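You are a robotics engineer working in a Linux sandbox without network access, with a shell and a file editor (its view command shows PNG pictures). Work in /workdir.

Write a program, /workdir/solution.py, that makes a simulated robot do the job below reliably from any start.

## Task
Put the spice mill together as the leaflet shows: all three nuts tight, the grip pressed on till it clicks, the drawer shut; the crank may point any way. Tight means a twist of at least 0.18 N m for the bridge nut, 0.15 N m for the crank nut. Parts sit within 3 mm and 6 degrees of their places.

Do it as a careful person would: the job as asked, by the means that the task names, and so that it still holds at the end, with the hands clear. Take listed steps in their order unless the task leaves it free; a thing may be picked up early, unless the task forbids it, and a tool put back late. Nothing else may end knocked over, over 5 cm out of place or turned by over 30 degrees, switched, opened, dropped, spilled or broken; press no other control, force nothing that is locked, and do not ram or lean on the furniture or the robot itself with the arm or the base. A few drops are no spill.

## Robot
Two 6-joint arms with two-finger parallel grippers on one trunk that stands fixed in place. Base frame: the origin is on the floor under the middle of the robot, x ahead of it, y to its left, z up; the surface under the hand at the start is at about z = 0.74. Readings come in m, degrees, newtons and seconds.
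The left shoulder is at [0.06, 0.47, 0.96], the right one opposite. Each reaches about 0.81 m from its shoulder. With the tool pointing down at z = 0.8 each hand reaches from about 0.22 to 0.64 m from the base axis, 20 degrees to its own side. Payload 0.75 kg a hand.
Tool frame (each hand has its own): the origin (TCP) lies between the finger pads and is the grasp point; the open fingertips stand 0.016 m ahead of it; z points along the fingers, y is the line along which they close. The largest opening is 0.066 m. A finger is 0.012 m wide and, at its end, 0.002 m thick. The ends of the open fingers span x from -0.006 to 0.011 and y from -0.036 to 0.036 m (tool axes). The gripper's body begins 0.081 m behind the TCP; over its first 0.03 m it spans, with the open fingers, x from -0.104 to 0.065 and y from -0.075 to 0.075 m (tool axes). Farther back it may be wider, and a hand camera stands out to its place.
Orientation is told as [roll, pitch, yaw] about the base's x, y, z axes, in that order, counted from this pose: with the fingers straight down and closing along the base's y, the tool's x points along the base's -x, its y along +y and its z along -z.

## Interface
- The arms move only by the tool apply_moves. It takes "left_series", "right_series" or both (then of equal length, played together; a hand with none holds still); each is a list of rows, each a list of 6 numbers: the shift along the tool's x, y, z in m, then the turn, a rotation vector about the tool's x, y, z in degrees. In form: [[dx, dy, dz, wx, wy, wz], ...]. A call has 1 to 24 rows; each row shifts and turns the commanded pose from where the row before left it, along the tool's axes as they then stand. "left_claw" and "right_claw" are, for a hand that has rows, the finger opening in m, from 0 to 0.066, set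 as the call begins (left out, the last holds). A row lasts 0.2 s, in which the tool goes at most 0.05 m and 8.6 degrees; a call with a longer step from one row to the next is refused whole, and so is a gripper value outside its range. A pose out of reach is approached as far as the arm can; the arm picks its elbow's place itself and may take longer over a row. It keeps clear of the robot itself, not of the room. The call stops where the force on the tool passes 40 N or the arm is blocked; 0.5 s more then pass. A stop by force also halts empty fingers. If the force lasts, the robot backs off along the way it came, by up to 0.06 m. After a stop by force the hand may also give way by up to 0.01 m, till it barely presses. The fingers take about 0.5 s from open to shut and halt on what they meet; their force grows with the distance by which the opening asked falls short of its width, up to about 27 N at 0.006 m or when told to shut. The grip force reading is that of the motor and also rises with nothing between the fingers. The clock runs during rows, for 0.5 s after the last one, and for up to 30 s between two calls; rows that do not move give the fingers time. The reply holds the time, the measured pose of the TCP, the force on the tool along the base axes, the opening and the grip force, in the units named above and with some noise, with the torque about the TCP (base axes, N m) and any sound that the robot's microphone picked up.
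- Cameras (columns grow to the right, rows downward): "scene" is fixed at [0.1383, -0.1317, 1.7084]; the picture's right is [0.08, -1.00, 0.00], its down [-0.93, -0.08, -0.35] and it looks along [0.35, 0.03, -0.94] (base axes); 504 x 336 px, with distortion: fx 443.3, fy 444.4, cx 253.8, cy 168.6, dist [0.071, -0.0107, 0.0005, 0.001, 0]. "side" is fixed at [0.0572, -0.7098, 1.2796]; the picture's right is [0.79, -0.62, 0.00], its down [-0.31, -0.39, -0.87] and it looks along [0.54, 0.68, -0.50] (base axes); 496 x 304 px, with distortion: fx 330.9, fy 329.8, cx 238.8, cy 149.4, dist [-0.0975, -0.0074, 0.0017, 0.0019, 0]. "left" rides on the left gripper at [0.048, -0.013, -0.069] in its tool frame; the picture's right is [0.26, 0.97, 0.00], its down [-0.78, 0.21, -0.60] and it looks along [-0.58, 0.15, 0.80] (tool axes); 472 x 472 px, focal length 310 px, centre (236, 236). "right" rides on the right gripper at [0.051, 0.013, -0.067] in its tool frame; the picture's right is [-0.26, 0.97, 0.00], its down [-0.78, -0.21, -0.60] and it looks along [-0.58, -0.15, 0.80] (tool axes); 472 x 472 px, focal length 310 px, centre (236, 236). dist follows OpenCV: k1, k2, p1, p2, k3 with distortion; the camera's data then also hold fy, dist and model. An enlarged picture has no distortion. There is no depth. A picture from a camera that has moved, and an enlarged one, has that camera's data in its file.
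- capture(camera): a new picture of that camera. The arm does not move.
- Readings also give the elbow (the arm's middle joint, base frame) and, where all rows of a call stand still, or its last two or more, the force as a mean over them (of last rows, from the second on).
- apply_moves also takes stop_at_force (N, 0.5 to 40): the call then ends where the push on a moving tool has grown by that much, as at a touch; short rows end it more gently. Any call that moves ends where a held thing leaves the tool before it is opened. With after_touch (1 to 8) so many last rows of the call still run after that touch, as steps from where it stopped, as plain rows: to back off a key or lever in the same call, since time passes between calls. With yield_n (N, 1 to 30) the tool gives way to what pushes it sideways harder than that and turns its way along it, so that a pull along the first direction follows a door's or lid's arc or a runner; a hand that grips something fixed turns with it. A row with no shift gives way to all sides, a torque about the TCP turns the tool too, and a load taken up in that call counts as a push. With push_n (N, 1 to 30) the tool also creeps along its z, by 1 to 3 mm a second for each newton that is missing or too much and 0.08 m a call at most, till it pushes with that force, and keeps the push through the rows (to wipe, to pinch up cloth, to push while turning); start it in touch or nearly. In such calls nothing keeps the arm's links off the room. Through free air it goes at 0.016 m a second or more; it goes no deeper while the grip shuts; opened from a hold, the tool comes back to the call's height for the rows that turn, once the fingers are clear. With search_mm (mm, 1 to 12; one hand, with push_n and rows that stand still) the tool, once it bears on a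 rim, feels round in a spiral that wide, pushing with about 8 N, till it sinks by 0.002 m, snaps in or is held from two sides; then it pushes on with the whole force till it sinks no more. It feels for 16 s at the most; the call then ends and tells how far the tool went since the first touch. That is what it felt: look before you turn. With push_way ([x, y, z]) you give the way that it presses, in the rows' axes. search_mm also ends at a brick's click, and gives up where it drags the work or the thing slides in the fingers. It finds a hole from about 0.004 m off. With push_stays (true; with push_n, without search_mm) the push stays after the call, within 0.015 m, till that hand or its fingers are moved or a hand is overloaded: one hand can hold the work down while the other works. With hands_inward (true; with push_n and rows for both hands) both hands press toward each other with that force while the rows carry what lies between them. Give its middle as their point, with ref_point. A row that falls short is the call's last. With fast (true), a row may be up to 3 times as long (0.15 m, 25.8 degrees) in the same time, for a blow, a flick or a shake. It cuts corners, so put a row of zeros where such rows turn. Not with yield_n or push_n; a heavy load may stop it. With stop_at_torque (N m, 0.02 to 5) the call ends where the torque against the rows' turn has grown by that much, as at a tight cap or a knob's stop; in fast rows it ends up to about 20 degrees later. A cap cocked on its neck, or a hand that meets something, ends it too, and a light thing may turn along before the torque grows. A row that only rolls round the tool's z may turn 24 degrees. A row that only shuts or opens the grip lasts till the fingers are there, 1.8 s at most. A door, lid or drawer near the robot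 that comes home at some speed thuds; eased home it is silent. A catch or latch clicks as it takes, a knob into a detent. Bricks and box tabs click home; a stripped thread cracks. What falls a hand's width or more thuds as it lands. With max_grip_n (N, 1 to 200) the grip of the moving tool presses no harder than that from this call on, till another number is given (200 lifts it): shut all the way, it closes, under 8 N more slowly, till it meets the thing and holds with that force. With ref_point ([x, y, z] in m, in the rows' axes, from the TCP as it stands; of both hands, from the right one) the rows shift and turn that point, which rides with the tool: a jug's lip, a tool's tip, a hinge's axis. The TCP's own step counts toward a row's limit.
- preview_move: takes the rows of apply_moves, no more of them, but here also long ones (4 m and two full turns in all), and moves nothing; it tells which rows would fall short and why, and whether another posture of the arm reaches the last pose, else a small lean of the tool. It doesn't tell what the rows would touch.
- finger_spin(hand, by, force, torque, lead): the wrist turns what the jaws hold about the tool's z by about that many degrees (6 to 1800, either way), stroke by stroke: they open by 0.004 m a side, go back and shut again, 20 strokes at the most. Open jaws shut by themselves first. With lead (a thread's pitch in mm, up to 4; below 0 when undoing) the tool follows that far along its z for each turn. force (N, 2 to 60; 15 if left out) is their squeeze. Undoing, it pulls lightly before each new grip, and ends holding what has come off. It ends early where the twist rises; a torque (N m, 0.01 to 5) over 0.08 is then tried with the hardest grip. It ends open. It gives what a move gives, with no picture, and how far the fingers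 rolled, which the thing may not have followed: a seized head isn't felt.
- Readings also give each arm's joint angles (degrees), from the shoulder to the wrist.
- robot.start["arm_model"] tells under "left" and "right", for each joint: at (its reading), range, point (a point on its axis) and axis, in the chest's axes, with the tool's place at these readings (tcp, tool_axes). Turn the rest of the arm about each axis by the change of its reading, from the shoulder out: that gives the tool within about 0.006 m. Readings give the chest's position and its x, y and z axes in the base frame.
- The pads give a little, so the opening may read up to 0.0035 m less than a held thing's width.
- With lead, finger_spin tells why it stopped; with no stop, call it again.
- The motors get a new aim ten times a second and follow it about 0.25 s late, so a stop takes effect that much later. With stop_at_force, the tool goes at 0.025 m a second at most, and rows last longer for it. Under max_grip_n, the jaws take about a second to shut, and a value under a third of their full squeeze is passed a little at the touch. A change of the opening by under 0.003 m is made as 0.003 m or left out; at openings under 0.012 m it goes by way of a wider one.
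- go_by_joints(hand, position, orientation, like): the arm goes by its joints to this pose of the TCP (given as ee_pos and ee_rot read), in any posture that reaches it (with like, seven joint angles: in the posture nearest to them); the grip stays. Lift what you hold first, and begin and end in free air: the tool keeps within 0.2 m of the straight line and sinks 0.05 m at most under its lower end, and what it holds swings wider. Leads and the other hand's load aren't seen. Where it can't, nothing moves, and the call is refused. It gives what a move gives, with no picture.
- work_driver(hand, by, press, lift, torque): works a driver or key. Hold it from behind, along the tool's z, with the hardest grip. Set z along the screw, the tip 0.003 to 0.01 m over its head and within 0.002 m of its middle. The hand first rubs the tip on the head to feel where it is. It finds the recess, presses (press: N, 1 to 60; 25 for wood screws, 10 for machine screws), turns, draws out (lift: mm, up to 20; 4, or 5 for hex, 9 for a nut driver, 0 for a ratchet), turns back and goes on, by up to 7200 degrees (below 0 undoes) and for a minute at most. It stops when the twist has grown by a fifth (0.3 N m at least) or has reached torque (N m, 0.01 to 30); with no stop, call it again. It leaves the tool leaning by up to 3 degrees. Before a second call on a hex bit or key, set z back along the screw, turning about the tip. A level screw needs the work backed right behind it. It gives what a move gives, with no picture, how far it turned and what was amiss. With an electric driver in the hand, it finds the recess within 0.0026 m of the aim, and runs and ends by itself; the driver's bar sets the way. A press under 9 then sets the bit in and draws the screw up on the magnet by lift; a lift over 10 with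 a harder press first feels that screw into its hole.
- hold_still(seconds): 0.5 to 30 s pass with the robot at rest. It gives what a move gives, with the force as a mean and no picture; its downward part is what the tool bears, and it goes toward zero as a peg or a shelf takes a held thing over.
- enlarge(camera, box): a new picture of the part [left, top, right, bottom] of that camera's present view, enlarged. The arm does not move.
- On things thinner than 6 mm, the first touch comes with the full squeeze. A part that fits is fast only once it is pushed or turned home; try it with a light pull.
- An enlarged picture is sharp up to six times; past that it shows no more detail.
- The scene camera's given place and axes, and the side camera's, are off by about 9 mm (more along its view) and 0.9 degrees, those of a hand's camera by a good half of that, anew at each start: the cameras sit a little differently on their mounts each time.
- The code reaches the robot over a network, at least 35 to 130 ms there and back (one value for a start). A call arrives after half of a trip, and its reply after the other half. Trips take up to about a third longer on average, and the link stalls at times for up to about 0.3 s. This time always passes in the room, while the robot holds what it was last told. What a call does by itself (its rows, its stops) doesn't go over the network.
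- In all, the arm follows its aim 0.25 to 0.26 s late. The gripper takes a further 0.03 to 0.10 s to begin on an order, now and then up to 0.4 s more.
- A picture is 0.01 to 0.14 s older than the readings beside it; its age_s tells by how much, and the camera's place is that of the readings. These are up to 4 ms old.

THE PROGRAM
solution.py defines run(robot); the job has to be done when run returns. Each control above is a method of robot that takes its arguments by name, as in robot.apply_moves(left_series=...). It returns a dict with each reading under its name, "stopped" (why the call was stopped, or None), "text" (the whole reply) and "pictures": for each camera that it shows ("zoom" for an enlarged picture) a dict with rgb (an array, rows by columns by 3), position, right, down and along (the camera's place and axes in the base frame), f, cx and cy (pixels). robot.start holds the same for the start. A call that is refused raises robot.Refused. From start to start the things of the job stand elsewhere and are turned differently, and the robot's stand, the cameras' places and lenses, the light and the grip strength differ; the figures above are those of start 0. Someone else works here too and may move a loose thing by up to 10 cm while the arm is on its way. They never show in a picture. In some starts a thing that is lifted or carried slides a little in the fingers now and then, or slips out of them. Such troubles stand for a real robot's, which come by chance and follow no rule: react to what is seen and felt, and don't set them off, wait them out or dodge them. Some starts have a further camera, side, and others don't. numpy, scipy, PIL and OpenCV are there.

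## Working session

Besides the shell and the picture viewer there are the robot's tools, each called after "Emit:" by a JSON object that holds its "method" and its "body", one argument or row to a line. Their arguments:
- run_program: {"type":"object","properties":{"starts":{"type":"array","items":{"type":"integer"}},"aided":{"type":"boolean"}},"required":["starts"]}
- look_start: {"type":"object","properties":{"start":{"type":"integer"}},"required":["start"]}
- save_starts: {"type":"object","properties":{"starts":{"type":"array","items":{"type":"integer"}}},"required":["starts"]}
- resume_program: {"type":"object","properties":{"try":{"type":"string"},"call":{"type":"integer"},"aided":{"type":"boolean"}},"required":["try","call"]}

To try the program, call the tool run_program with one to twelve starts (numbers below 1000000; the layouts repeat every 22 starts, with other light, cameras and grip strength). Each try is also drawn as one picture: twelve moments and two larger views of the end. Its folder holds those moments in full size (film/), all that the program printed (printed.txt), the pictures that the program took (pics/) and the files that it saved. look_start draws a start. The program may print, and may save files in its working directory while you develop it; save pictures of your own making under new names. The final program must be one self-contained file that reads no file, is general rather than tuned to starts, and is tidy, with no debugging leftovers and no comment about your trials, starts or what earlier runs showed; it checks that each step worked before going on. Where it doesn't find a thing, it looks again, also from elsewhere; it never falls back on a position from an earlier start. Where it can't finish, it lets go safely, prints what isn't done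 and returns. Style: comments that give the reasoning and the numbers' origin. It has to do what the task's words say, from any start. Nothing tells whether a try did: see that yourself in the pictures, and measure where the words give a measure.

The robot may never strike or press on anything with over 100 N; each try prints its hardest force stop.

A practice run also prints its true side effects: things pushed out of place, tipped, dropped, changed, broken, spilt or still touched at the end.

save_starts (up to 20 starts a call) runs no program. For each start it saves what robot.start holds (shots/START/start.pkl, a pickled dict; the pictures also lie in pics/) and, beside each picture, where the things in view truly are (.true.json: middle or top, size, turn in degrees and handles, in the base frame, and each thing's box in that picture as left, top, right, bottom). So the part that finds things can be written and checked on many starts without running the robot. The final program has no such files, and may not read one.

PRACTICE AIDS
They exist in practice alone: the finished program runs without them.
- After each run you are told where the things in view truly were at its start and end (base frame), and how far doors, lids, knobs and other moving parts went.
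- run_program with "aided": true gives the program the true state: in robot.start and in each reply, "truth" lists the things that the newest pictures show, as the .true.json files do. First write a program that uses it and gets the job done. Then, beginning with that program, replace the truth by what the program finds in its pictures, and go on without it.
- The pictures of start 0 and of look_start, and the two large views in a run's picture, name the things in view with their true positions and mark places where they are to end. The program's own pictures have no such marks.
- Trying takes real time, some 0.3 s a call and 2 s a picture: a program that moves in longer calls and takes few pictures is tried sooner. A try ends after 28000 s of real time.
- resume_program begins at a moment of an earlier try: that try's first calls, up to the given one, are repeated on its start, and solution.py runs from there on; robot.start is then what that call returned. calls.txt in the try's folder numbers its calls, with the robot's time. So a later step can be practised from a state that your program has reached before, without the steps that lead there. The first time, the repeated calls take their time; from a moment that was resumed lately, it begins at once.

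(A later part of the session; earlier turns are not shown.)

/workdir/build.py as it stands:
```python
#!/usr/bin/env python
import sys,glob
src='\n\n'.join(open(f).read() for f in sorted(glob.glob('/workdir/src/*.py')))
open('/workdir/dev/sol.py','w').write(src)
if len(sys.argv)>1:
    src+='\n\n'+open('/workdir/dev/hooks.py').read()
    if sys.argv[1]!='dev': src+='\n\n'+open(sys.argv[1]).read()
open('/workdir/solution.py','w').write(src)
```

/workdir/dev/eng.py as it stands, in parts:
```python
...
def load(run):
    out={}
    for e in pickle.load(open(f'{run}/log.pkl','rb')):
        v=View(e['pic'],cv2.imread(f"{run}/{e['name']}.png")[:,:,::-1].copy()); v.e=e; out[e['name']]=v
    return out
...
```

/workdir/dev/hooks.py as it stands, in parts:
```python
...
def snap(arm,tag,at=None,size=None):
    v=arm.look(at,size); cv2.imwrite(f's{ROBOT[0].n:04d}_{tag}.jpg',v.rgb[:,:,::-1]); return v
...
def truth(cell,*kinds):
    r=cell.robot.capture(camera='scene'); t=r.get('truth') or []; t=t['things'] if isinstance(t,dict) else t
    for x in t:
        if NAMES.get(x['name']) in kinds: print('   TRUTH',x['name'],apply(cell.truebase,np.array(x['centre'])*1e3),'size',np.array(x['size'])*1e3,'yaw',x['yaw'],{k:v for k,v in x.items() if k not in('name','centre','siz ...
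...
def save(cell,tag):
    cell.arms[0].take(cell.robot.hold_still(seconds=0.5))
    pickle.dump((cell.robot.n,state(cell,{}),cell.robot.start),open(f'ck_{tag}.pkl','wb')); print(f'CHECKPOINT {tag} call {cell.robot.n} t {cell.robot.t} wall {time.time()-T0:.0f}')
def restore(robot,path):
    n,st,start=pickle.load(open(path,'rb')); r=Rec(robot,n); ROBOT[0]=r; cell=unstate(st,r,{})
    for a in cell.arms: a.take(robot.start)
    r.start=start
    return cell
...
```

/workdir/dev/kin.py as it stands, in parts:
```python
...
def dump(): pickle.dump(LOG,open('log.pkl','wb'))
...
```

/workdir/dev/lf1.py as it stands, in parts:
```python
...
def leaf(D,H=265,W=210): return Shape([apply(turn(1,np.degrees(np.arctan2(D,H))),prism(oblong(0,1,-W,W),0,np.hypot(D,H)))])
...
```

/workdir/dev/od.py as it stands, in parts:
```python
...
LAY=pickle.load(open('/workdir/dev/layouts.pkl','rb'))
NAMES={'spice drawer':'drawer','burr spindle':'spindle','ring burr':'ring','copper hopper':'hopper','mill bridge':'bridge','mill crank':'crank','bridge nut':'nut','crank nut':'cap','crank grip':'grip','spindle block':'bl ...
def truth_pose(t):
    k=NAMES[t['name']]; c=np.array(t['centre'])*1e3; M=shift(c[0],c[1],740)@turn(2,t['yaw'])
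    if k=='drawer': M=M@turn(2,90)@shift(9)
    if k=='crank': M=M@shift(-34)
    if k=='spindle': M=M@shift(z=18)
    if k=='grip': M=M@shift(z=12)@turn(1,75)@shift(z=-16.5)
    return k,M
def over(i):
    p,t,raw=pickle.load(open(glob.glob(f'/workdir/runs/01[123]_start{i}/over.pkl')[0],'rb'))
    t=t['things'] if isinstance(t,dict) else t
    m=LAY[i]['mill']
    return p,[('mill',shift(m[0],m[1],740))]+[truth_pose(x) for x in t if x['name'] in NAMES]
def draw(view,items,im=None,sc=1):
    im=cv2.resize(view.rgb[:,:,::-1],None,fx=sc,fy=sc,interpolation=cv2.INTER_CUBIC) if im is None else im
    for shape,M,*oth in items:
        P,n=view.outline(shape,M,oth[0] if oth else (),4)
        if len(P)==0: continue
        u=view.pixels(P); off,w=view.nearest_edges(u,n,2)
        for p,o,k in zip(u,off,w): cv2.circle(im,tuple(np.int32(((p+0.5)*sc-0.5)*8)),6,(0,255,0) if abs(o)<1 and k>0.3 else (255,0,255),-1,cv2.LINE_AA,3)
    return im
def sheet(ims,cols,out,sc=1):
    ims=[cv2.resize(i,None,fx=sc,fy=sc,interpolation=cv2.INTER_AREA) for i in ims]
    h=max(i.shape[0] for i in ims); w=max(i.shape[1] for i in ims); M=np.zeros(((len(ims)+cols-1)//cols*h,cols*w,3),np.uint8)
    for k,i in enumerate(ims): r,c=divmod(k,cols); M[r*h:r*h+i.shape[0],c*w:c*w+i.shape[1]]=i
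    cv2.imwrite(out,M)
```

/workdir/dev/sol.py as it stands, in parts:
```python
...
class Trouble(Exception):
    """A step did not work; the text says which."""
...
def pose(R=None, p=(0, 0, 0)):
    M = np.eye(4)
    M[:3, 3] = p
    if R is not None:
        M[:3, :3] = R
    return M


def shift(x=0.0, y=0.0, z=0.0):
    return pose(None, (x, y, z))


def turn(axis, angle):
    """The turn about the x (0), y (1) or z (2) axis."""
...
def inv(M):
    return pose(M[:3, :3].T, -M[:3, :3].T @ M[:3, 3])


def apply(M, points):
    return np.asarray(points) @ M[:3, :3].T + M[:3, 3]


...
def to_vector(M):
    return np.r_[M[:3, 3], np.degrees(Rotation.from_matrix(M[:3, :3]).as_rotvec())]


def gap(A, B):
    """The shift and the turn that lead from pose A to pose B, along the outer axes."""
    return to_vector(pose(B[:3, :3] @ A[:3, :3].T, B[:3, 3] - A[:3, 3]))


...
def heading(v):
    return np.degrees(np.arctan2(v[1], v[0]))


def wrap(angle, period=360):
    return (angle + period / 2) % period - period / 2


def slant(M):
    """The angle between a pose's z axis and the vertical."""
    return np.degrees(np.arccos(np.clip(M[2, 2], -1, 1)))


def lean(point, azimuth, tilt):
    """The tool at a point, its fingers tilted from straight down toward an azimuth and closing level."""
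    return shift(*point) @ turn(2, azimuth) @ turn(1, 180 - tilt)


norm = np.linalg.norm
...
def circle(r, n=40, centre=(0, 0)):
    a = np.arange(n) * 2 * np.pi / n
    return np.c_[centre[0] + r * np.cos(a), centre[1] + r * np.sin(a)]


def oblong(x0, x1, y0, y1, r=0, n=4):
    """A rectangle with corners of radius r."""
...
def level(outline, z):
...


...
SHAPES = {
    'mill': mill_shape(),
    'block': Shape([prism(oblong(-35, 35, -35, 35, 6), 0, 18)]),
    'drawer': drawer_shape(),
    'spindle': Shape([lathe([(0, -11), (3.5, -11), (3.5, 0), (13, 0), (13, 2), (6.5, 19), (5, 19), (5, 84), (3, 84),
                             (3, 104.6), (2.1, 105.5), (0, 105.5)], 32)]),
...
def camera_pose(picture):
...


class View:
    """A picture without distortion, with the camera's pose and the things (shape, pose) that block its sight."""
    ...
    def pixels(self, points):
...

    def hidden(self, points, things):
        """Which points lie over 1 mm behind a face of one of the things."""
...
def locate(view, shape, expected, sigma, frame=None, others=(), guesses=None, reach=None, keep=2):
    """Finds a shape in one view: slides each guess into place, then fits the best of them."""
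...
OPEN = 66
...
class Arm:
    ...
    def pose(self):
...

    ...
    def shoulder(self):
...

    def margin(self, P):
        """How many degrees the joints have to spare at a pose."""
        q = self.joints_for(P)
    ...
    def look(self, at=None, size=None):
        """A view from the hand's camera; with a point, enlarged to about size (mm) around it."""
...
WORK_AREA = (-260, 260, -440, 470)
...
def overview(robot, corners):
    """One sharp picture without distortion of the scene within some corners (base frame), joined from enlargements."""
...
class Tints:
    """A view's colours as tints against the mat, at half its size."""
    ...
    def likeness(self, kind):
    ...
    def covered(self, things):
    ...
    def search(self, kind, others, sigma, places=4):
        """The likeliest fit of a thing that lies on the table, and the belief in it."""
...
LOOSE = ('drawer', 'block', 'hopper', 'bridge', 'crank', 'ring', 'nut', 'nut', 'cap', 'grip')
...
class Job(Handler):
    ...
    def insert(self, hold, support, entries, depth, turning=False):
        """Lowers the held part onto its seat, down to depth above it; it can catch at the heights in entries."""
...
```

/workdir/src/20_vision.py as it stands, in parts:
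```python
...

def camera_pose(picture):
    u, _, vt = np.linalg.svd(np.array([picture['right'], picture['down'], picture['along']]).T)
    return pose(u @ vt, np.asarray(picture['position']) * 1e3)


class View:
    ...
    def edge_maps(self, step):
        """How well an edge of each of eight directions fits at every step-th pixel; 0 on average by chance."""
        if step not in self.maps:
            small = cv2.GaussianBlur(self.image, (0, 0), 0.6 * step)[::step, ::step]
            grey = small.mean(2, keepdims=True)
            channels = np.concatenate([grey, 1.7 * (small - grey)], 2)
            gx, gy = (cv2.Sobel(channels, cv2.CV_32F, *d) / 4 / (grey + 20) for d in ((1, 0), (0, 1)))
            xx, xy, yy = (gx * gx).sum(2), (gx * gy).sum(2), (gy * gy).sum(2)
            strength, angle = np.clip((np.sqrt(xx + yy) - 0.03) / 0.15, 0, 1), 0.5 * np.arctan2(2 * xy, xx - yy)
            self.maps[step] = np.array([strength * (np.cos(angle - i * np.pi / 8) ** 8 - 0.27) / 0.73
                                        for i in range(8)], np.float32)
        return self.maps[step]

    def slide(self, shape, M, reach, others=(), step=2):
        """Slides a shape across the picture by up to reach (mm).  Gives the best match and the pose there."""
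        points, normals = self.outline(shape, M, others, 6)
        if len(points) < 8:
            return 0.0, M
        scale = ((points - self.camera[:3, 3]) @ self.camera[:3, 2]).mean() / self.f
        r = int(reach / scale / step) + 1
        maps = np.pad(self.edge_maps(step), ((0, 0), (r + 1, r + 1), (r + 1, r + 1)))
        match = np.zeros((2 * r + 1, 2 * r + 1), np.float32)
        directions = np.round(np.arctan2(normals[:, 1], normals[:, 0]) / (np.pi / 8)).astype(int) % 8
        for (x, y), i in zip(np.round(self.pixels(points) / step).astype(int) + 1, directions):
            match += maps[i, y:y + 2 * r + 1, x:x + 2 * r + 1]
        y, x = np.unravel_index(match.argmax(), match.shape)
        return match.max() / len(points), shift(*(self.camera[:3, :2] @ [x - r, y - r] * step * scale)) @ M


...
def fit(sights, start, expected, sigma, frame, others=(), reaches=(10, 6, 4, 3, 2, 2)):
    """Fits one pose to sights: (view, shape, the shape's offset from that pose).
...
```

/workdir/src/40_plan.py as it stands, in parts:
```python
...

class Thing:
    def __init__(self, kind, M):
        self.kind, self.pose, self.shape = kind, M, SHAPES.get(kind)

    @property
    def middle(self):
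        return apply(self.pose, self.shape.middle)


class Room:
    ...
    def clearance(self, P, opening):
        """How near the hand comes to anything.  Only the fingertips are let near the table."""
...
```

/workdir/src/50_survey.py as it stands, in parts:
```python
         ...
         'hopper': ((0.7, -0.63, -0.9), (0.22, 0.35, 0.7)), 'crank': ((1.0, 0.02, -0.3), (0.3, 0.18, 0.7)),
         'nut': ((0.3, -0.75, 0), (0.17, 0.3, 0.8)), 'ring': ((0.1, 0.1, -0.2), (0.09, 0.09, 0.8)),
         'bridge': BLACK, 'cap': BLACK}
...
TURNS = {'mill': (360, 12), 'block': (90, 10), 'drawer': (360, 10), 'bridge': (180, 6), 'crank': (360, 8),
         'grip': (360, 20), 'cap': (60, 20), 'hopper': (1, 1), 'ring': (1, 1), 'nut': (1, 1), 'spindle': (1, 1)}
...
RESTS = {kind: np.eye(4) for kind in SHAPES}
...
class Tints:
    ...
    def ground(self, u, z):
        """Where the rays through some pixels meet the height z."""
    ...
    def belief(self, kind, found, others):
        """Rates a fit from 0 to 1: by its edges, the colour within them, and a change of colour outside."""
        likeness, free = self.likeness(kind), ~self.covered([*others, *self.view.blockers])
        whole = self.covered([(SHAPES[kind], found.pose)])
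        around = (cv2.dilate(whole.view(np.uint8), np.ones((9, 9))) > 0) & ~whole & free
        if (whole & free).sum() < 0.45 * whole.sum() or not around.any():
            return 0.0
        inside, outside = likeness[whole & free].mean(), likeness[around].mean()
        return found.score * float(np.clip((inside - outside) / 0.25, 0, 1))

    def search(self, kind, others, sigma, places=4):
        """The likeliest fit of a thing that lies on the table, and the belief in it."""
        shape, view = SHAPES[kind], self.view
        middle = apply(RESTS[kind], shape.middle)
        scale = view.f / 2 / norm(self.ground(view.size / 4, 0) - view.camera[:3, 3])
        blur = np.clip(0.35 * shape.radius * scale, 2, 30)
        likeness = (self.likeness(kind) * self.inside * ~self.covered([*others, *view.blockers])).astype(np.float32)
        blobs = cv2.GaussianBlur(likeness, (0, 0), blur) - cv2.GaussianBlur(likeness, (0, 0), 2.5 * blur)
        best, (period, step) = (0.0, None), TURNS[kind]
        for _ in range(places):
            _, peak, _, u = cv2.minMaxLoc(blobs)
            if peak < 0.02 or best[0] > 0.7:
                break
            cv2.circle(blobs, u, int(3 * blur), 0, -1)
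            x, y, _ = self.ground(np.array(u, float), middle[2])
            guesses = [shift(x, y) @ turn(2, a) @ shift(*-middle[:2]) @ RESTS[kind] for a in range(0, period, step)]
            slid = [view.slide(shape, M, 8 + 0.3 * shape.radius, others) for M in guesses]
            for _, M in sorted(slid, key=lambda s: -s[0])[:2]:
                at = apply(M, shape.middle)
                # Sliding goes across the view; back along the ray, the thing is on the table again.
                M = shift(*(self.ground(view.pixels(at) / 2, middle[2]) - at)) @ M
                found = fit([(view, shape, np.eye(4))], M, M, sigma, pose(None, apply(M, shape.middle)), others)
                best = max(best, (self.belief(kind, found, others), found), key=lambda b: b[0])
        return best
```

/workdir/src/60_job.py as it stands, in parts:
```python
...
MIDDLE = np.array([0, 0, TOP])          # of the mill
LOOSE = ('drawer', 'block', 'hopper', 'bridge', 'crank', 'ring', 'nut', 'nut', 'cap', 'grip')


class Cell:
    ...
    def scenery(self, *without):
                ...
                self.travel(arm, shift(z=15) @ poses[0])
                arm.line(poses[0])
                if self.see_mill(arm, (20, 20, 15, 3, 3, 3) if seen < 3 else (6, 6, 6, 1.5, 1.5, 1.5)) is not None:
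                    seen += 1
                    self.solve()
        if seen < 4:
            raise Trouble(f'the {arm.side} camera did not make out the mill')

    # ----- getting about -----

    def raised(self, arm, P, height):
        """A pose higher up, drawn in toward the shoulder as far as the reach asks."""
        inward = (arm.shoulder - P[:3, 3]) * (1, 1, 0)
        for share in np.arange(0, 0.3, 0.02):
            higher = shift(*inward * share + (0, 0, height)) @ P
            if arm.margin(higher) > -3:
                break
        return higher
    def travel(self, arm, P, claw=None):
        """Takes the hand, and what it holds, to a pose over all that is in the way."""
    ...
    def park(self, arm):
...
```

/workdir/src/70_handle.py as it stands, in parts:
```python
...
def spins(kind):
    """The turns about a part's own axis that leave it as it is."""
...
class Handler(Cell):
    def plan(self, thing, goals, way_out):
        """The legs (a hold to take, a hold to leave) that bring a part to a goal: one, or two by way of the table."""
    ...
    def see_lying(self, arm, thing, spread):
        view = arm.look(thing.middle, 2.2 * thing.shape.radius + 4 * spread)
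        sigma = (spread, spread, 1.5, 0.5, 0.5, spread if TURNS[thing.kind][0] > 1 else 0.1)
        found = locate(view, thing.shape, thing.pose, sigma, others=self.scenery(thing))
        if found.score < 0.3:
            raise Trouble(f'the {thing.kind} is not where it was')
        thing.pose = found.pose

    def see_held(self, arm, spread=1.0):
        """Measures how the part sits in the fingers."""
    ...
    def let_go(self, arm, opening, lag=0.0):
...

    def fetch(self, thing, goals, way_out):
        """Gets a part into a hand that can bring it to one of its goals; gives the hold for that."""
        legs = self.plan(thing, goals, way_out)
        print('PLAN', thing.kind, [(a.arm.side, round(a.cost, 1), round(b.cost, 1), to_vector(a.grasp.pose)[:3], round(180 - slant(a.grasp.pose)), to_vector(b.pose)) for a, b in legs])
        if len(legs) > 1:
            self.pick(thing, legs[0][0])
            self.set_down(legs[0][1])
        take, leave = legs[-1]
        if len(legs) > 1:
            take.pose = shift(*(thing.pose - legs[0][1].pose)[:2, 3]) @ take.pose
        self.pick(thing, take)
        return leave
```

```bash
cd /workdir; ls runs/006_start0 | head -50 | tr '\n' ' '; python - <<'E'
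import pickle
L=pickle.load(open('runs/006_start0/log.pkl','rb')); print(type(L),len(L)); 
x=L[0] if isinstance(L,list) else L
print(x.keys() if hasattr(x,'keys') else [type(y) for y in x])
E
head -30 dev/parts0.py
```

```text
calls.txt film film.png log.pkl pics printed.txt scene.png scene_bridge_nut.png scene_burr_spindle.png scene_copper_hopper.png scene_crank_grip.png scene_crank_nut.png scene_mill.png scene_mill_bridge.png scene_mill_crank.png scene_ring_burr.png scene_spice_drawer.png scene_spindle_block.png side.png side_bridge_nut.png side_burr_spindle.png side_copper_hopper.png side_crank_grip.png side_crank_nut.png side_mill.png side_mill_bridge.png side_mill_crank.png side_ring_burr.png side_spice_drawer.png side_spindle_block.png solution.py v_bnut0.png v_bridge0.png v_cnut0.png v_cnut1.png v_crank0.png v_crank1.png v_drawer0.png v_drawer1.png v_drawer2.png v_front.png v_grip0.png v_grip1.png v_grip2.png v_hopper0.png v_hopper1.png v_ring0.png v_spindle0.png v_spindle1.png v_spindle2.png <class 'list'> 62
dict_keys(['name', 'cam', 'box', 'pic', 'truth', 'hand'])
import sys; sys.path.insert(0,'/workdir/dev')
from eng import *
from functools import lru_cache
V=load('runs/006_start0')
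TR={}
import json
for t in json.load(open('shots/0/pics/000_scene.true.json'))['things']: TR.setdefault(t['name'],t)
def star(r0,r1,n=48,ph=0):
    a=np.arange(n)*2*np.pi/n; r=(r0+r1)/2+(r0-r1)/2*np.cos(6*a+ph); return np.c_[r*np.cos(a),r*np.sin(a)]
def pose(name,dy=0,off=(0,0,0)):
    t=TR[name]; return T(Rz(t['yaw']+dy),[t['centre'][0]*1e3,t['centre'][1]*1e3,740])@T(p=off)
def run(D,build,W,names,fixed=(),out='/tmp/m.png',rot=4,cols=3):
    K=list(D); nd=len(K)
    @lru_cache(100)
    def body(v): return build(type('d',(),dict(zip(K,v))))
    b=body(tuple(D.values())); c=(b.V.min(0)+b.V.max(0))/2
    M0=[coarse(V[n],b,inv(V[n].T)@W,150,3,scales=(0.88,0.91,0.94,0.97,1,1.03,1.06,1.09,1.12) if n[0]=='z' else (1,)) for n in names]
    def scene(x):
        b=body(tuple(x[:nd])); return [(V[n],b,M0[i]@T(p=c)@dT(x[nd+6*i:])@T(p=-c),()) for i,n in enumerate(names)]
    x0=np.r_[list(D.values()),np.zeros(6*len(names))]
    ps=np.concatenate([[8,8,8,rot,rot,rot] if n[0]=='z' else [4,4,4,.5,.5,rot] for n in names])
    x,C,q=fit(scene,x0,lambda x:(x-x0)/np.r_[[0.01 if k in fixed else 0.3 for k in K],ps/8],(24,16,12,10),gap=4)
    x,C,q=fit(scene,x,lambda x:(x-x0)/np.r_[[0.01 if k in fixed else 1.5 for k in K],ps/4],(12,10,8,6,5,4,3,2,2),gap=4)
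    print(q,{k:float(round(v,2)) for k,v in zip(K,x)})
    ims=draw(scene(x)); return ims
ims=[]
which=sys.argv[1:]
if 'grip' in which:
    zs=[0,3,6,9,12,15,18,21,24,27,30,32]; rs=[8,8,8.3,9.3,10.5,11.8,12.8,13.4,13.3,12,9,5.5]
    D={f'r{z}':r for z,r in zip(zs,rs)}; D['h']=33
```

```bash
cd /workdir/dev; cat > cu0.py <<'E'
from od import *
L=pickle.load(open('/workdir/runs/006_start0/log.pkl','rb'))
ims=[]
TH=[truth_pose(t) for t in LAY[0]['things'] if t['name'] in NAMES]
for e in L:
    for key,k in (('bnut','nut'),('cnut','cap'),('drawer','drawer'),('ring','ring')):
        if e['name'].startswith('z') and key in e['name']:
            v=View(e['pic'],camera_pose(e['pic'])); S=SHAPES[k]
            M=min((M for kk,M in TH if kk==k),key=lambda M:norm(v.pixels(M[:3,3])-v.size/2))
            d=v.camera[:3,2]
            f=locate(v,S,M,(8,8,8,3,3,10),guesses=[shift(*d*s)@M@turn(2,a) for s in (-12,-6,0,6,12) for a in ((0,20,40) if k=='cap' else (0,))],keep=5)
            print(e['name'],round(f.score,2),gap(M,f.pose)); ims.append(draw(v,[(S,f.pose)]))
sheet(ims,4,'/workdir/pics/m.png',0.55)
E
python cu0.py
```

```text
Traceback (most recent call last):
  File "/workdir/dev/cu0.py", line 8, in <module>
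    v=View(e['pic'],camera_pose(e['pic'])); S=SHAPES[k]
  File "/workdir/dev/sol.py", line 241, in __init__
    self.rgb, self.camera, self.blockers = picture['rgb'], camera, list(blockers)
                                           ~~~~~~~^^^^^^^
KeyError: 'rgb'
```

View /workdir/pics/m.png

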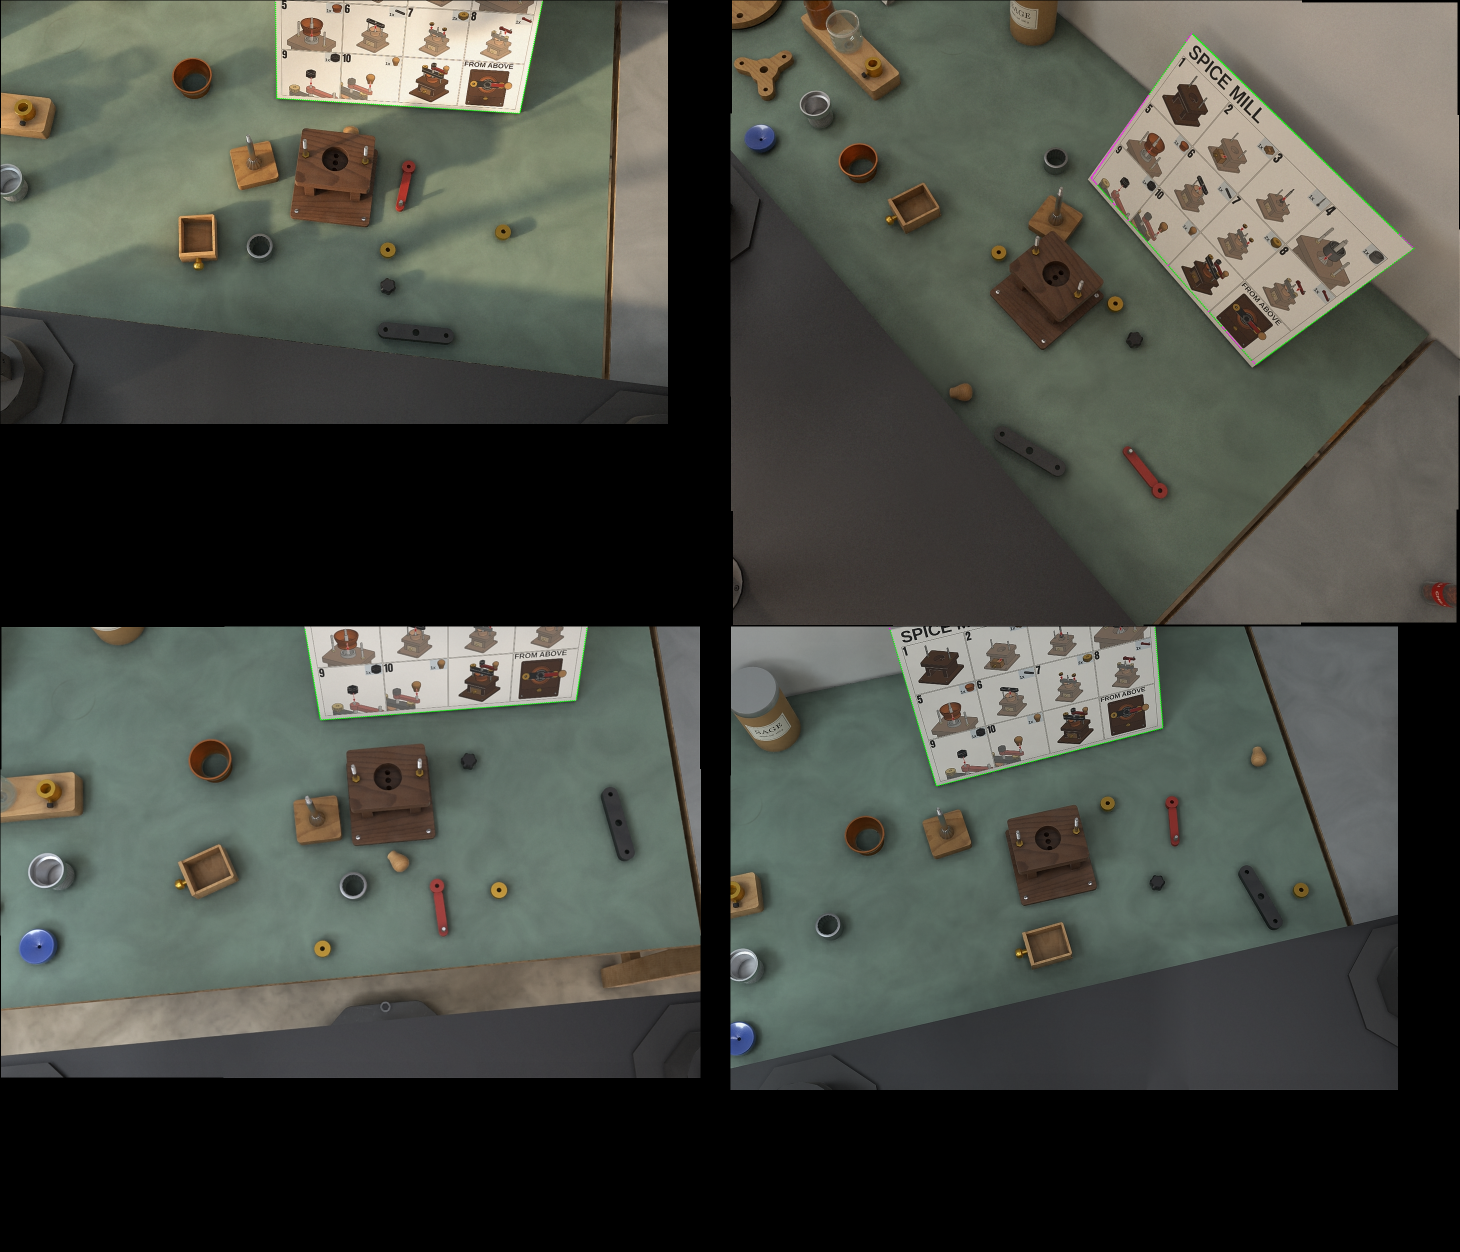

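```bash
cd /workdir/dev; sed -i "s|v=View(e\['pic'\],camera_pose|e['pic']['rgb']=cv2.imread(f\"/workdir/runs/006_start0/{e['name']}.png\")[:,:,::-1].copy(); v=View(e['pic'],camera_pose|" cu0.py; python cu0.py
```

```text
z_cnut0 0.8 [-7.88  9.46  1.68  1.71 -1.25  0.62]
z_cnut1 0.72 [-15.81   7.74  -8.33   0.62   1.16   2.11]
z_bnut0 0.58 [  2.2    7.49 -11.3    0.95  -1.19  -1.44]
z_ring0 0.63 [-3.28  0.81 -3.94  2.2  -1.62 -2.99]
z_drawer0 0.7 [ 8.79  9.36 -6.8  -0.36 -2.45  1.87]
z_drawer1 0.59 [ 5.32 -5.04  2.92 -2.71  0.01  0.86]
z_drawer2 0.53 [ 5.57 -5.3   4.32 -2.02 -1.18  2.72]
```

View /workdir/pics/m.png

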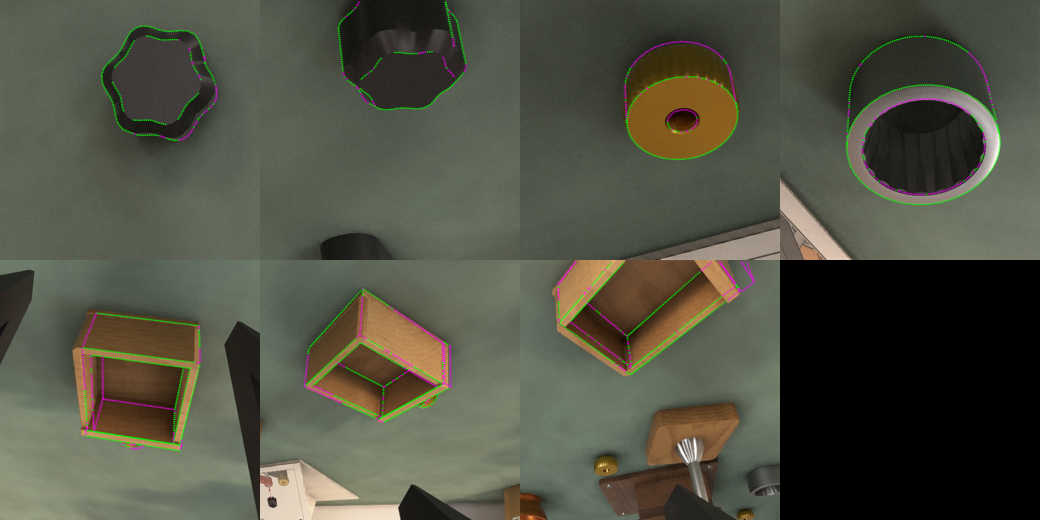

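```bash
cd /workdir/dev; cat > cache0.py <<'E'
from od import *
out={}
for i in range(20):
    p,th=over(i); v=View(p,shift(z=-740)@camera_pose(p)); b,f=Tints(v,(250,750,-350,350)).search('mill',[],(8,8,8,.5,.5,6)); W=inv(th[0][1])
    out[i]=(inv(f.pose)@v.camera,[(k,W@M) for k,M in th[1:]])
pickle.dump(out,open('cams.pkl','wb'))
E
python cache0.py; cat > col1.py <<'E'
from od import *
C=pickle.load(open('cams.pkl','rb')); ims=[];im2=[]
for i in range(20):
    p,_=over(i); v=View(p,C[i][0]); T=Tints(v); line=f'{i}'
    for k in ('ring','cap'):
        M=[M for kk,M in C[i][1] if kk==k][0]; f=locate(v,SHAPES[k],M,(4,4,2,.5,.5,20)); m=T.covered([(SHAPES[k],f.pose)])
        line+=f' | {k} {f.score:.2f} {np.median(T.tint[m],0)} {T.tint[m].std(0)} like {T.likeness(k)[m].mean():.2f}'
        u=np.int32(v.pixels(f.pose[:3,3])); (ims if k=='ring' else im2).append(v.rgb[max(0,u[1]-55):u[1]+55,max(0,u[0]-55):u[0]+55,::-1])
    print(line)
sheet(ims+im2,10,'/workdir/pics/m.png')
E
python col1.py
```

```text
0 | ring 0.85 [ 0.03  0.05 -0.62] [0.07 0.04 0.44] like 0.34 | cap 0.78 [ 0.12  0.11 -0.57] [0.04 0.04 0.24] like 0.63
1 | ring 0.90 [ 0.02  0.08 -0.53] [0.05 0.05 0.46] like 0.36 | cap 0.68 [ 0.09  0.13 -0.73] [0.05 0.04 0.26] like 0.53
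2 | ring 0.86 [ 0.08  0.08 -0.32] [0.05 0.05 0.53] like 0.46 | cap 0.77 [ 0.14  0.1  -0.78] [0.05 0.04 0.24] like 0.61
3 | ring 0.71 [ 0.09  0.08 -0.17] [0.05 0.05 0.45] like 0.48 | cap 0.76 [ 0.13  0.09 -0.83] [0.05 0.04 0.17] like 0.53
4 | ring 0.81 [ 0.02  0.03 -0.55] [0.05 0.05 0.57] like 0.28 | cap 0.87 [ 0.13  0.11 -0.62] [0.04 0.04 0.21] like 0.66
5 | ring 0.78 [ 0.04  0.02 -0.57] [0.05 0.06 0.6 ] like 0.28 | cap 0.67 [ 0.14  0.11 -0.64] [0.05 0.05 0.24] like 0.63
6 | ring 0.86 [ 0.04  0.03 -0.56] [0.05 0.05 0.46] like 0.29 | cap 0.77 [ 0.14  0.07 -0.74] [0.05 0.04 0.22] like 0.51
7 | ring 0.84 [ 0.06  0.06 -0.32] [0.05 0.04 0.39] like 0.42 | cap 0.69 [ 0.13  0.08 -0.74] [0.05 0.04 0.21] like 0.54
8 | ring 0.77 [ 0.09  0.08 -0.19] [0.05 0.04 0.45] like 0.47 | cap 0.76 [ 0.13  0.09 -0.77] [0.06 0.04 0.22] like 0.53
9 | ring 0.80 [ 0.08  0.06 -0.23] [0.04 0.05 0.48] like 0.43 | cap 0.87 [ 0.13  0.09 -0.71] [0.05 0.04 0.24] like 0.60
10 | ring 0.72 [ 0.08  0.07 -0.29] [0.05 0.04 0.42] like 0.46 | cap 0.97 [ 0.13  0.1  -0.63] [0.05 0.04 0.22] like 0.59
11 | ring 0.83 [ 0.09  0.07 -0.18] [0.05 0.04 0.43] like 0.47 | cap 0.71 [ 0.13  0.09 -0.79] [0.05 0.04 0.19] like 0.53
12 | ring 0.82 [ 0.08  0.07 -0.21] [0.05 0.05 0.48] like 0.43 | cap 0.73 [ 0.12  0.1  -0.81] [0.05 0.04 0.21] like 0.53
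13 | ring 0.85 [ 0.05  0.04 -0.46] [0.05 0.05 0.5 ] like 0.35 | cap 0.83 [ 0.13  0.07 -0.8 ] [0.05 0.03 0.2 ] like 0.50
14 | ring 0.81 [ 0.05  0.07 -0.19] [0.05 0.04 0.44] like 0.40 | cap 0.94 [ 0.13  0.1  -0.32] [0.05 0.03 0.29] like 0.47
15 | ring 0.74 [ 0.06  0.06 -0.26] [0.05 0.05 0.53] like 0.38 | cap 0.93 [ 0.13  0.1  -0.63] [0.05 0.04 0.19] like 0.62
16 | ring 0.82 [ 0.09  0.07 -0.22] [0.04 0.05 0.45] like 0.50 | cap 0.85 [ 0.15  0.06 -0.84] [0.06 0.04 0.21] like 0.46
17 | ring 0.65 [ 0.01  0.08 -0.63] [0.04 0.06 0.54] like 0.33 | cap 0.66 [ 0.12  0.09 -0.6 ] [0.05 0.04 0.21] like 0.62
18 | ring 0.94 [ 0.06  0.11 -0.16] [0.04 0.05 0.49] like 0.47 | cap 0.82 [ 0.1   0.12 -0.63] [0.04 0.05 0.2 ] like 0.58
19 | ring 0.76 [ 0.03  0.05 -0.41] [0.05 0.04 0.48] like 0.33 | cap 0.89 [ 0.13  0.1  -0.68] [0.06 0.04 0.23] like 0.54
```

View /workdir/pics/m.png

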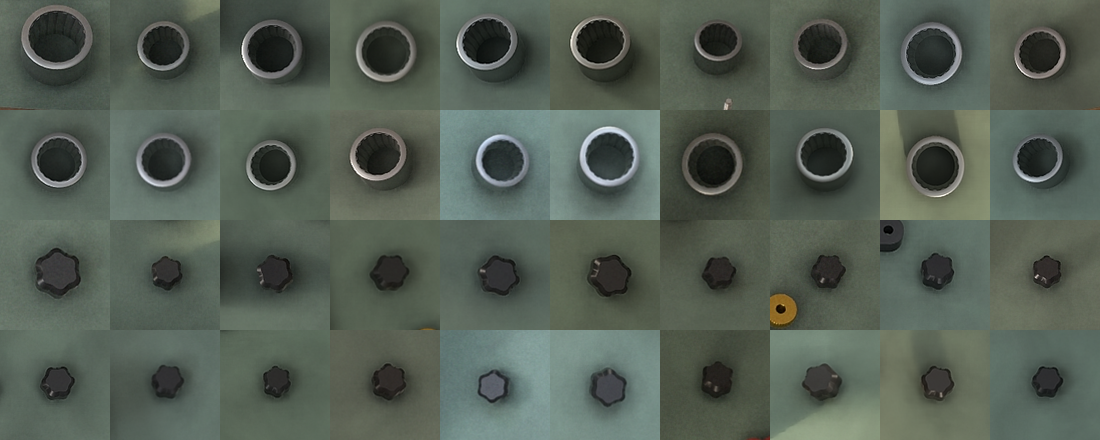

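```bash
cd /workdir; python - <<'E'
s=open('src/20_vision.py').read()
s=s.replace("""            self.maps[step] = np.array([strength * (np.cos(angle - i * np.pi / 8) ** 8 - 0.27) / 0.73
                                        for i in range(8)], np.float32)
""","""            maps = [strength * (np.cos(angle - i * np.pi / 8) ** 8 - 0.27) / 0.73 for i in range(8)]
            self.maps[step] = np.pad(np.float32(maps), ((0, 0), (BORDER, BORDER), (BORDER, BORDER)))
""")
s=s.replace("""        r = int(reach / scale / step) + 1
        maps = np.pad(self.edge_maps(step), ((0, 0), (r + 1, r + 1), (r + 1, r + 1)))
""","""        r, maps = min(int(reach / scale / step) + 1, BORDER - 1), self.edge_maps(step)
""").replace("np.round(self.pixels(points) / step).astype(int) + 1, directions","np.round(self.pixels(points) / step).astype(int) + BORDER - r, directions")
s=s.replace("def camera_pose(picture):","BORDER = 100        # pixels around an edge map, so that a shape can slide out of the picture\n\n\ndef camera_pose(picture):")
open('src/20_vision.py','w').write(s)
s=open('src/50_survey.py').read()
s=s.replace("'ring': ((0.1, 0.1, -0.2), (0.09, 0.09, 0.8))","'ring': ((0.08, 0.08, -0.4), (0.09, 0.09, 0.8))")
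a=s.index("    def search(")
s=s[:a]+'''    def search(self, kind, others, sigma):
        """The likeliest fit of a thing that lies on the table, and the belief in it."""
        shape, view = SHAPES[kind], self.view
        middle = apply(RESTS[kind], shape.middle)
        scale = view.f / 2 / norm(self.ground(view.size / 4, 0) - view.camera[:3, 3])
        blur = np.clip(0.35 * shape.radius * scale, 2, 30)
        likeness = (self.likeness(kind) * ~self.covered([*others, *view.blockers])).astype(np.float32)
        blobs = (cv2.GaussianBlur(likeness, (0, 0), blur) - cv2.GaussianBlur(likeness, (0, 0), 2.5 * blur)) * self.inside
        best, headings = (0.0, None), range(0, *TURNS[kind])
        for _ in range(4 + 30 // len(headings)):
            _, peak, _, u = cv2.minMaxLoc(blobs)
            if peak < 0.02 or best[0] > 0.7:
                break
            cv2.circle(blobs, u, int(3 * blur), 0, -1)
            x, y, _ = self.ground(np.array(u, float), middle[2])
            guesses = [shift(x, y) @ turn(2, a) @ shift(*-middle[:2]) @ RESTS[kind] for a in headings]
            slid = [view.slide(shape, M, 8 + 0.3 * shape.radius, others) for M in guesses]
            for match, M in sorted(slid, key=lambda s: -s[0])[:2]:
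                if match > 0.1:
                    at = apply(M, shape.middle)
                    # Sliding goes across the view; back along the ray, the thing is on the table again.
                    M = shift(*(self.ground(view.pixels(at) / 2, middle[2]) - at)) @ M
                    found = fit([(view, shape, np.eye(4))], M, M, sigma, pose(None, apply(M, shape.middle)), others)
                    best = max(best, (self.belief(kind, found, others), found), key=lambda b: b[0])
        return best

    def leaflet(self):
        """The leaflet stands behind the mill and faces it; it is matched by its outline alone."""
        view, shape = self.view, SHAPES['leaflet']
        slid = [view.slide(shape, shift(160, y) @ turn(2, a) @ RESTS['leaflet'], 80, step=4)
                for a in range(-30, 31, 2) for y in (-100, 0, 100)]
        fits = []
        for _, M in sorted(slid, key=lambda s: -s[0])[:4]:
            M = shift(*self.ground(view.pixels(M[:3, 3]) / 2, 0) - M[:3, 3]) @ M
            fits.append(fit([(view, shape, np.eye(4))], M, M, (30, 30, 3, 0.5, 1, 5), pose(None, M[:3, 3]),
                            reaches=(24, 16, 10, 6, 4, 3, 2)))
        return max(fits, key=lambda f: f.score)
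'''
s=s.replace("np.clip((inside - outside) / 0.25, 0, 1)","np.clip((inside - outside) / (0.12 if kind == 'ring' else 0.25), 0, 1)")
open('src/50_survey.py','w').write(s)
E
./build.py dev; cd dev; cat > det0.py <<'E'
from od import *
C=pickle.load(open('cams.pkl','rb'))
for i in map(int,sys.argv[1:]) if sys.argv[1:] else range(20):
    t0=time.time(); p,_=over(i); v=View(p,C[i][0]); th=C[i][1]; T=Tints(v); f=T.leaflet(); oth=[(SHAPES['mill'],np.eye(4)),(SHAPES['leaflet'],f.pose)]; line=f'{i:2d} {f.score:.1f}'; res=[]
    for k in LOOSE:
        b,f=T.search(k,oth,(4,4,2,.5,.5,8)); res.append((k,b,f))
        if f is None: continue
        oth.append((SHAPES[k],f.pose))
        if k=='block': oth.append((SHAPES['spindle'],f.pose@shift(z=18)))
    t1=time.time()
    for k,b,f in res:
        tr=[M for kk,M in th if kk==k]
        if k=='block' and not tr: tr=[M@shift(z=-18) for kk,M in th if kk=='spindle']
        if f is None: line+=f'|{k} NONE'; continue
        e=min(norm((apply(f.pose,SHAPES[k].middle)-apply(M,SHAPES[k].middle))[:2]) for M in tr)
        b2,_=T.search(k,oth,(4,4,2,.5,.5,8))
        line+=f'|{k[:3]} {b:.2f}/{b2:.1f}'+(f' E{e:.0f}' if e>5 else '')
        if k in('drawer','bridge','crank','grip'):
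            a=wrap(heading(tr[0][:2,2*(k=='grip')])-heading(f.pose[:2,2*(k=='grip')]),TURNS[k][0]); line+=f' A{a:.0f}' if abs(a)>4 else ''
    print(line,f'{t1-t0:.0f}s',flush=True)
E
(python det0.py 0 1 2 3 4 5 6 7 8 9 > /tmp/a.txt 2>&1 &  python det0.py 10 11 12 13 14 15 16 17 18 19 > /tmp/b.txt 2>&1; wait); cat /tmp/a.txt /tmp/b.txt
```

```text
 0 1.0|dra 0.63/0.0|blo 0.96/0.0|hop 0.89/0.0|bri 0.72/0.0|cra 0.76/0.0|rin 0.84/0.0|nut 0.43/0.0|nut 0.38/0.0|cap 0.73/0.0|gri 0.85/0.0 A-110 5s
 1 1.0|dra 0.53/0.1|blo 0.97/0.1|hop 0.88/0.0|bri 0.93/0.0|cra 0.93/0.0|rin 0.89/0.1|nut 0.69/0.0|nut 0.59/0.0|cap 0.75/0.0|gri 0.02/0.0 E273 A-77 7s
 2 1.0|dra 0.55/0.0|blo 0.84/0.0|hop 0.87/0.0|bri 0.67/0.0|cra 0.72/0.0|rin 0.87/0.0|nut 0.70/0.0|nut 0.56/0.0|cap 0.76/0.0|gri 0.90/0.0 A111 6s
 3 1.0|dra 0.52/0.0|blo 0.99/0.0|hop 0.89/0.0|bri 0.82/0.0|cra 0.88/0.0|rin 0.73/0.0|nut 0.51/0.0|nut 0.48/0.0|cap 0.80/0.0|gri 0.90/0.0 A-125 3s
 4 1.0|dra 0.51/0.0|blo 0.98/0.0|hop 0.85/0.0|bri 0.88/0.0|cra 0.94/0.0|rin 0.78/0.1|nut 0.52/0.0|nut 0.50/0.0|cap 0.88/0.0|gri 0.83/0.0 A-110 4s
 5 1.0|dra 0.58/0.0|blo 0.94/0.0|hop 0.85/0.0|bri 0.91/0.0|cra 0.73/0.0|rin 0.78/0.0|nut 0.47/0.0|nut 0.47/0.0|cap 0.73/0.0|gri 0.86/0.0 A-111 4s
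 6 1.0|dra 0.53/0.0|blo 0.84/0.0|hop 0.86/0.0|bri 0.78/0.0|cra 0.59/0.0|rin 0.85/0.0|nut 0.56/0.0|nut 0.51/0.0|cap 0.74/0.2|gri 0.92/0.0 A-121 6s
 7 1.0|dra 0.49/0.0|blo 0.86/0.0|hop 0.42/0.0|bri 0.81/0.0|cra 0.89/0.0|rin 0.82/0.1|nut 0.58/0.0|nut 0.54/0.0|cap 0.72/0.0|gri 1.00/0.0 A-110 12s
 8 1.0|dra 0.51/0.0|blo 1.00/0.0|hop 0.89/0.0|bri 0.97/0.0|cra 0.73/0.0|rin 0.78/0.0|nut 0.74/0.0|nut 0.49/0.0|cap 0.81/0.0|gri 0.93/0.0 A-109 9s
 9 0.9|dra 0.52/0.0|blo 0.97/0.0|hop 0.84/0.0|bri 0.90/0.0|cra 0.93/0.0|rin 0.80/0.0|nut 0.59/0.0|nut 0.46/0.0|cap 0.86/0.0|gri 1.00/0.0 A-110 2s
10 1.0|dra 0.55/0.0|blo 0.99/0.0|hop 0.91/0.0|bri 0.96/0.0|cra 0.75/0.0|rin 0.72/0.0|nut 0.51/0.0|nut 0.46/0.0|cap 0.82/0.0|gri 0.96/0.0 A111 5s
11 1.0|dra 0.49/0.0|blo 0.83/0.0|hop 0.87/0.0|bri 0.87/0.0|cra 0.97/0.0|rin 0.84/0.0|nut 0.58/0.0|nut 0.57/0.0|cap 0.75/0.0|gri 0.88/0.0 A126 4s
12 1.0|dra 0.53/0.0|blo 0.83/0.0|hop 0.86/0.0|bri 0.76/0.0|cra 0.72/0.0|rin 0.80/0.1|nut 0.76/0.0|nut 0.61/0.0|cap 0.70/0.0|gri 0.95/0.0 A-112 4s
13 1.0|dra 0.54/0.0|blo 0.88/0.0|hop 0.88/0.0|bri 0.78/0.0|cra 0.94/0.0|rin 0.86/0.0|nut 0.57/0.0|nut 0.54/0.0|cap 0.82/0.0|gri 0.85/0.0 A-141 3s
14 0.8|dra 0.49/0.0|blo 0.85/0.0|hop 0.82/0.0|bri 0.72/0.0|cra 0.81/0.0|rin 0.78/0.1|nut 0.58/0.0|nut 0.57/0.0|cap 0.87/0.0|gri 1.00/0.0 A110 3s
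15 1.0|dra 0.53/0.0|blo 0.99/0.0|hop 0.83/0.0|bri 0.82/0.0|cra 0.73/0.0|rin 0.75/0.1|nut 0.55/0.0|nut 0.53/0.0|cap 0.86/0.0|gri 0.93/0.0 A110 4s
16 0.9|dra 0.50/0.0 E7|blo 0.97/0.0|hop 0.90/0.0|bri 0.88/0.0 E5|cra 0.76/0.0|rin 0.81/0.0 E5|nut 0.68/0.0|nut 0.67/0.0|cap 0.79/0.0|gri 0.92/0.0 A113 4s
17 1.0|dra 0.52/0.0|blo 0.96/0.0|hop 0.82/0.0|bri 0.90/0.0|cra 0.94/0.0|rin 0.66/0.1|nut 0.73/0.0|nut 0.59/0.0|cap 0.71/0.1|gri 0.90/0.0 A-125 5s
18 1.0|dra 0.54/0.0 E6|blo 0.84/0.0 E5|hop 0.90/0.0 E6|bri 0.88/0.0|cra 0.72/0.0|rin 0.96/0.1 E6|nut 0.70/0.0|nut 0.64/0.0 E5|cap 0.82/0.0 E6|gri 0.89/0.0 E6 A141 6s
19 1.0|dra 0.58/0.0|blo 1.00/0.0|hop 0.83/0.0|bri 0.91/0.0|cra 0.92/0.0|rin 0.76/0.1|nut 0.50/0.0|nut 0.50/0.0|cap 0.80/0.2|gri 1.00/0.0 A111 4s
```

```bash
cd /workdir; python - <<'E'
s=open('src/40_plan.py').read()
s=s.replace("""        self.kind, self.pose, self.shape = kind, M, SHAPES.get(kind)
""","""        self.kind, self.pose, self.shape, self.loose = kind, M, SHAPES.get(kind), kind in LOOSE
""").replace("class Thing:","""LOOSE = ('drawer', 'block', 'hopper', 'bridge', 'crank', 'ring', 'nut', 'nut', 'cap', 'grip', 'spindle')


class Thing:""")
open('src/40_plan.py','w').write(s)
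s=open('src/60_job.py').read()
s=s.replace("""LOOSE = ('drawer', 'block', 'hopper', 'bridge', 'crank', 'ring', 'nut', 'nut', 'cap', 'grip')
""","")
s=s.replace("""    # ----- getting about -----
""",'''    # ----- finding the parts -----

    def outlook(self, arm, point):
        """A pose from which the hand's camera sees a point on the table and what lies around it, or None."""
        room = self.room()
        for tilt in (10, 25, 40):
            for aside in (0, -25, 25, -50, 50):
                P = lean(point, heading(point - arm.shoulder) + aside, tilt) @ shift(20, 0, -240)
                if (arm.margin(P) > 0 and room.clearance(P, OPEN) > 25
                        and not View(arm.lens, P @ arm.eye).hidden(point[None], self.scenery()).any()):
                    return P

    def views(self):
        """Views of the mat: the scene camera's first, then the hands' of what that one sees worst."""
        for arm in self.arms:
            self.park(arm)
        yield View(overview(self.robot, apply(inv(self.base), level(oblong(*WORK_AREA), 0))), self.scene)
        for arm in self.arms:
            side = np.sign(arm.shoulder[1])
            for x, y in ((85, 20), (-130, 40), (20, 130), (-190, 280), (90, 300)):
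                P = self.outlook(arm, np.array([x, side * y, 15]))
                if P is not None:
                    self.travel(arm, P, OPEN)
                    yield arm.look()
            self.park(arm)

    def missing(self):
        kinds = list(LOOSE)
        for thing in self.things:
            if thing.kind in kinds:
                kinds.remove(thing.kind)
        return kinds

    def survey(self):
        """Looks for all things whose place isn't known."""
        for view in self.views():
            tints = Tints(view)
            if not any(t.kind == 'leaflet' for t in self.things):
                found = tints.leaflet()
                if found.score > 0.7 and found.count > 80:
                    self.things.append(Thing('leaflet', found.pose))
            for kind in self.missing():
                if kind != 'spindle':
                    belief, found = tints.search(kind, self.scenery(), (4, 4, 2, 0.5, 0.5, 8))
                    print('survey', kind, round(belief, 2), found and to_vector(found.pose))
                    if belief > 0.3:
                        self.things.append(Thing(kind, found.pose))
                        if kind == 'block':
                            self.things.append(Thing('spindle', found.pose @ shift(z=18)))
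            if not self.missing():
                break

    def loose(self, kind):
        """The loose things of a kind."""
        if kind in self.missing():
            self.survey()
        things = [t for t in self.things if t.kind == kind and t.loose]
        if not things:
            raise Trouble(f'the {kind} was not found')
        return things

    # ----- getting about -----
''')
open('src/60_job.py','w').write(s)
s=open('src/70_handle.py').read()
s=s.replace("""        if found.score < 0.3:
            raise Trouble""","""        if found.score < 0.3:
            self.things.remove(thing)
            raise Trouble""")
s=s.replace("""    def fetch(self, thing, goals, way_out):
        \"\"\"Gets a part into a hand that can bring it to one of its goals; gives the hold for that.\"\"\"
        legs = self.plan(thing, goals, way_out)
""","""    def fetch(self, kind, goals, way_out):
        \"\"\"Gets a part into a hand that can bring it to one of its goals; gives the hold for that.\"\"\"
        thing = self.loose(kind)[0]
        legs = self.plan(thing, goals, way_out)
""")
s=s.replace("[(a.arm.side, round(a.cost, 1), round(b.cost, 1), to_vector(a.grasp.pose)[:3], round(180 - slant(a.grasp.pose)), to_vector(b.pose)) for a, b in legs]","*[f'{a.arm.side} {a.cost:.1f} {b.cost:.1f} {a.grasp.pose[:3, 3]} {180 - slant(a.grasp.pose):.0f} {to_vector(b.pose)}' for a, b in legs]")
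open('src/70_handle.py','w').write(s)
E
cat > dev/x4.py <<'E'
def again(f,*a):
    try: return f(*a)
    except Trouble as e: print('TROUBLE',e); return f(*a)
def run(robot):
    c=restore(robot,'/workdir/runs/015_start9/ck_hopper.pkl'); c.__class__=Job
    get=lambda k:[t for t in c.things if t.kind==k][0]
    for t in c.things: t.loose=t.kind not in('mill','spindle','ring','hopper')
    get('spindle').pose=shift(z=58); get('ring').pose=shift(z=58); get('hopper').pose=shift(z=74)
    c.things.append(Thing('leaflet',shift(-3,0,-4.3)@pickle.load(open('/workdir/dev/leaf.pkl','rb'))[9]))
    seat=shift(z=108)@turn(2,90)
    hold=again(c.fetch,'bridge',[shift(z=1)@seat@turn(2,a) for a in (0,180)],(0,0,61)); arm=hold.arm; hold.pose=shift(z=-1)@hold.pose; t=arm.held[0]
    save(c,'bridge_held')
    left,lag,seen=c.insert(hold,c.mill,(55.5,34,22),1.5,True); print('LEFT',left,lag)
    c.see_held(arm); print('part at',to_vector(inv(seen)@arm.pose@arm.held[1]))
    c.let_go(arm,34,lag); snap(arm,'bridge'); truth(c,'bridge','spindle'); t.pose=hold.pose; t.loose=False
    save(c,'bridge')
    seat=shift(0,48,122)
    hold=again(c.fetch,'nut',[seat@turn(2,a) for a in spins('nut')],(0,0,20)); arm=hold.arm
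    left,lag,seen=c.insert(hold,c.mill,(8,),5); print('LEFT',left,lag)
    c.see_held(arm); print('part at',to_vector(inv(seen)@arm.pose@arm.held[1])); truth(c,'nut'); c.seen=seen
    save(c,'nut_on')
E
./build.py dev/x4.py; cat > show.sh <<'E'
#!/bin/bash
d=$(ls -d runs/*|tail -1); [ -n "$1" ] && d=$(ls -d runs/$1*|tail -1); echo $d; cut -c1-230 $d/printed.txt; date
E
chmod +x show.sh
```

```text
(no output)
```

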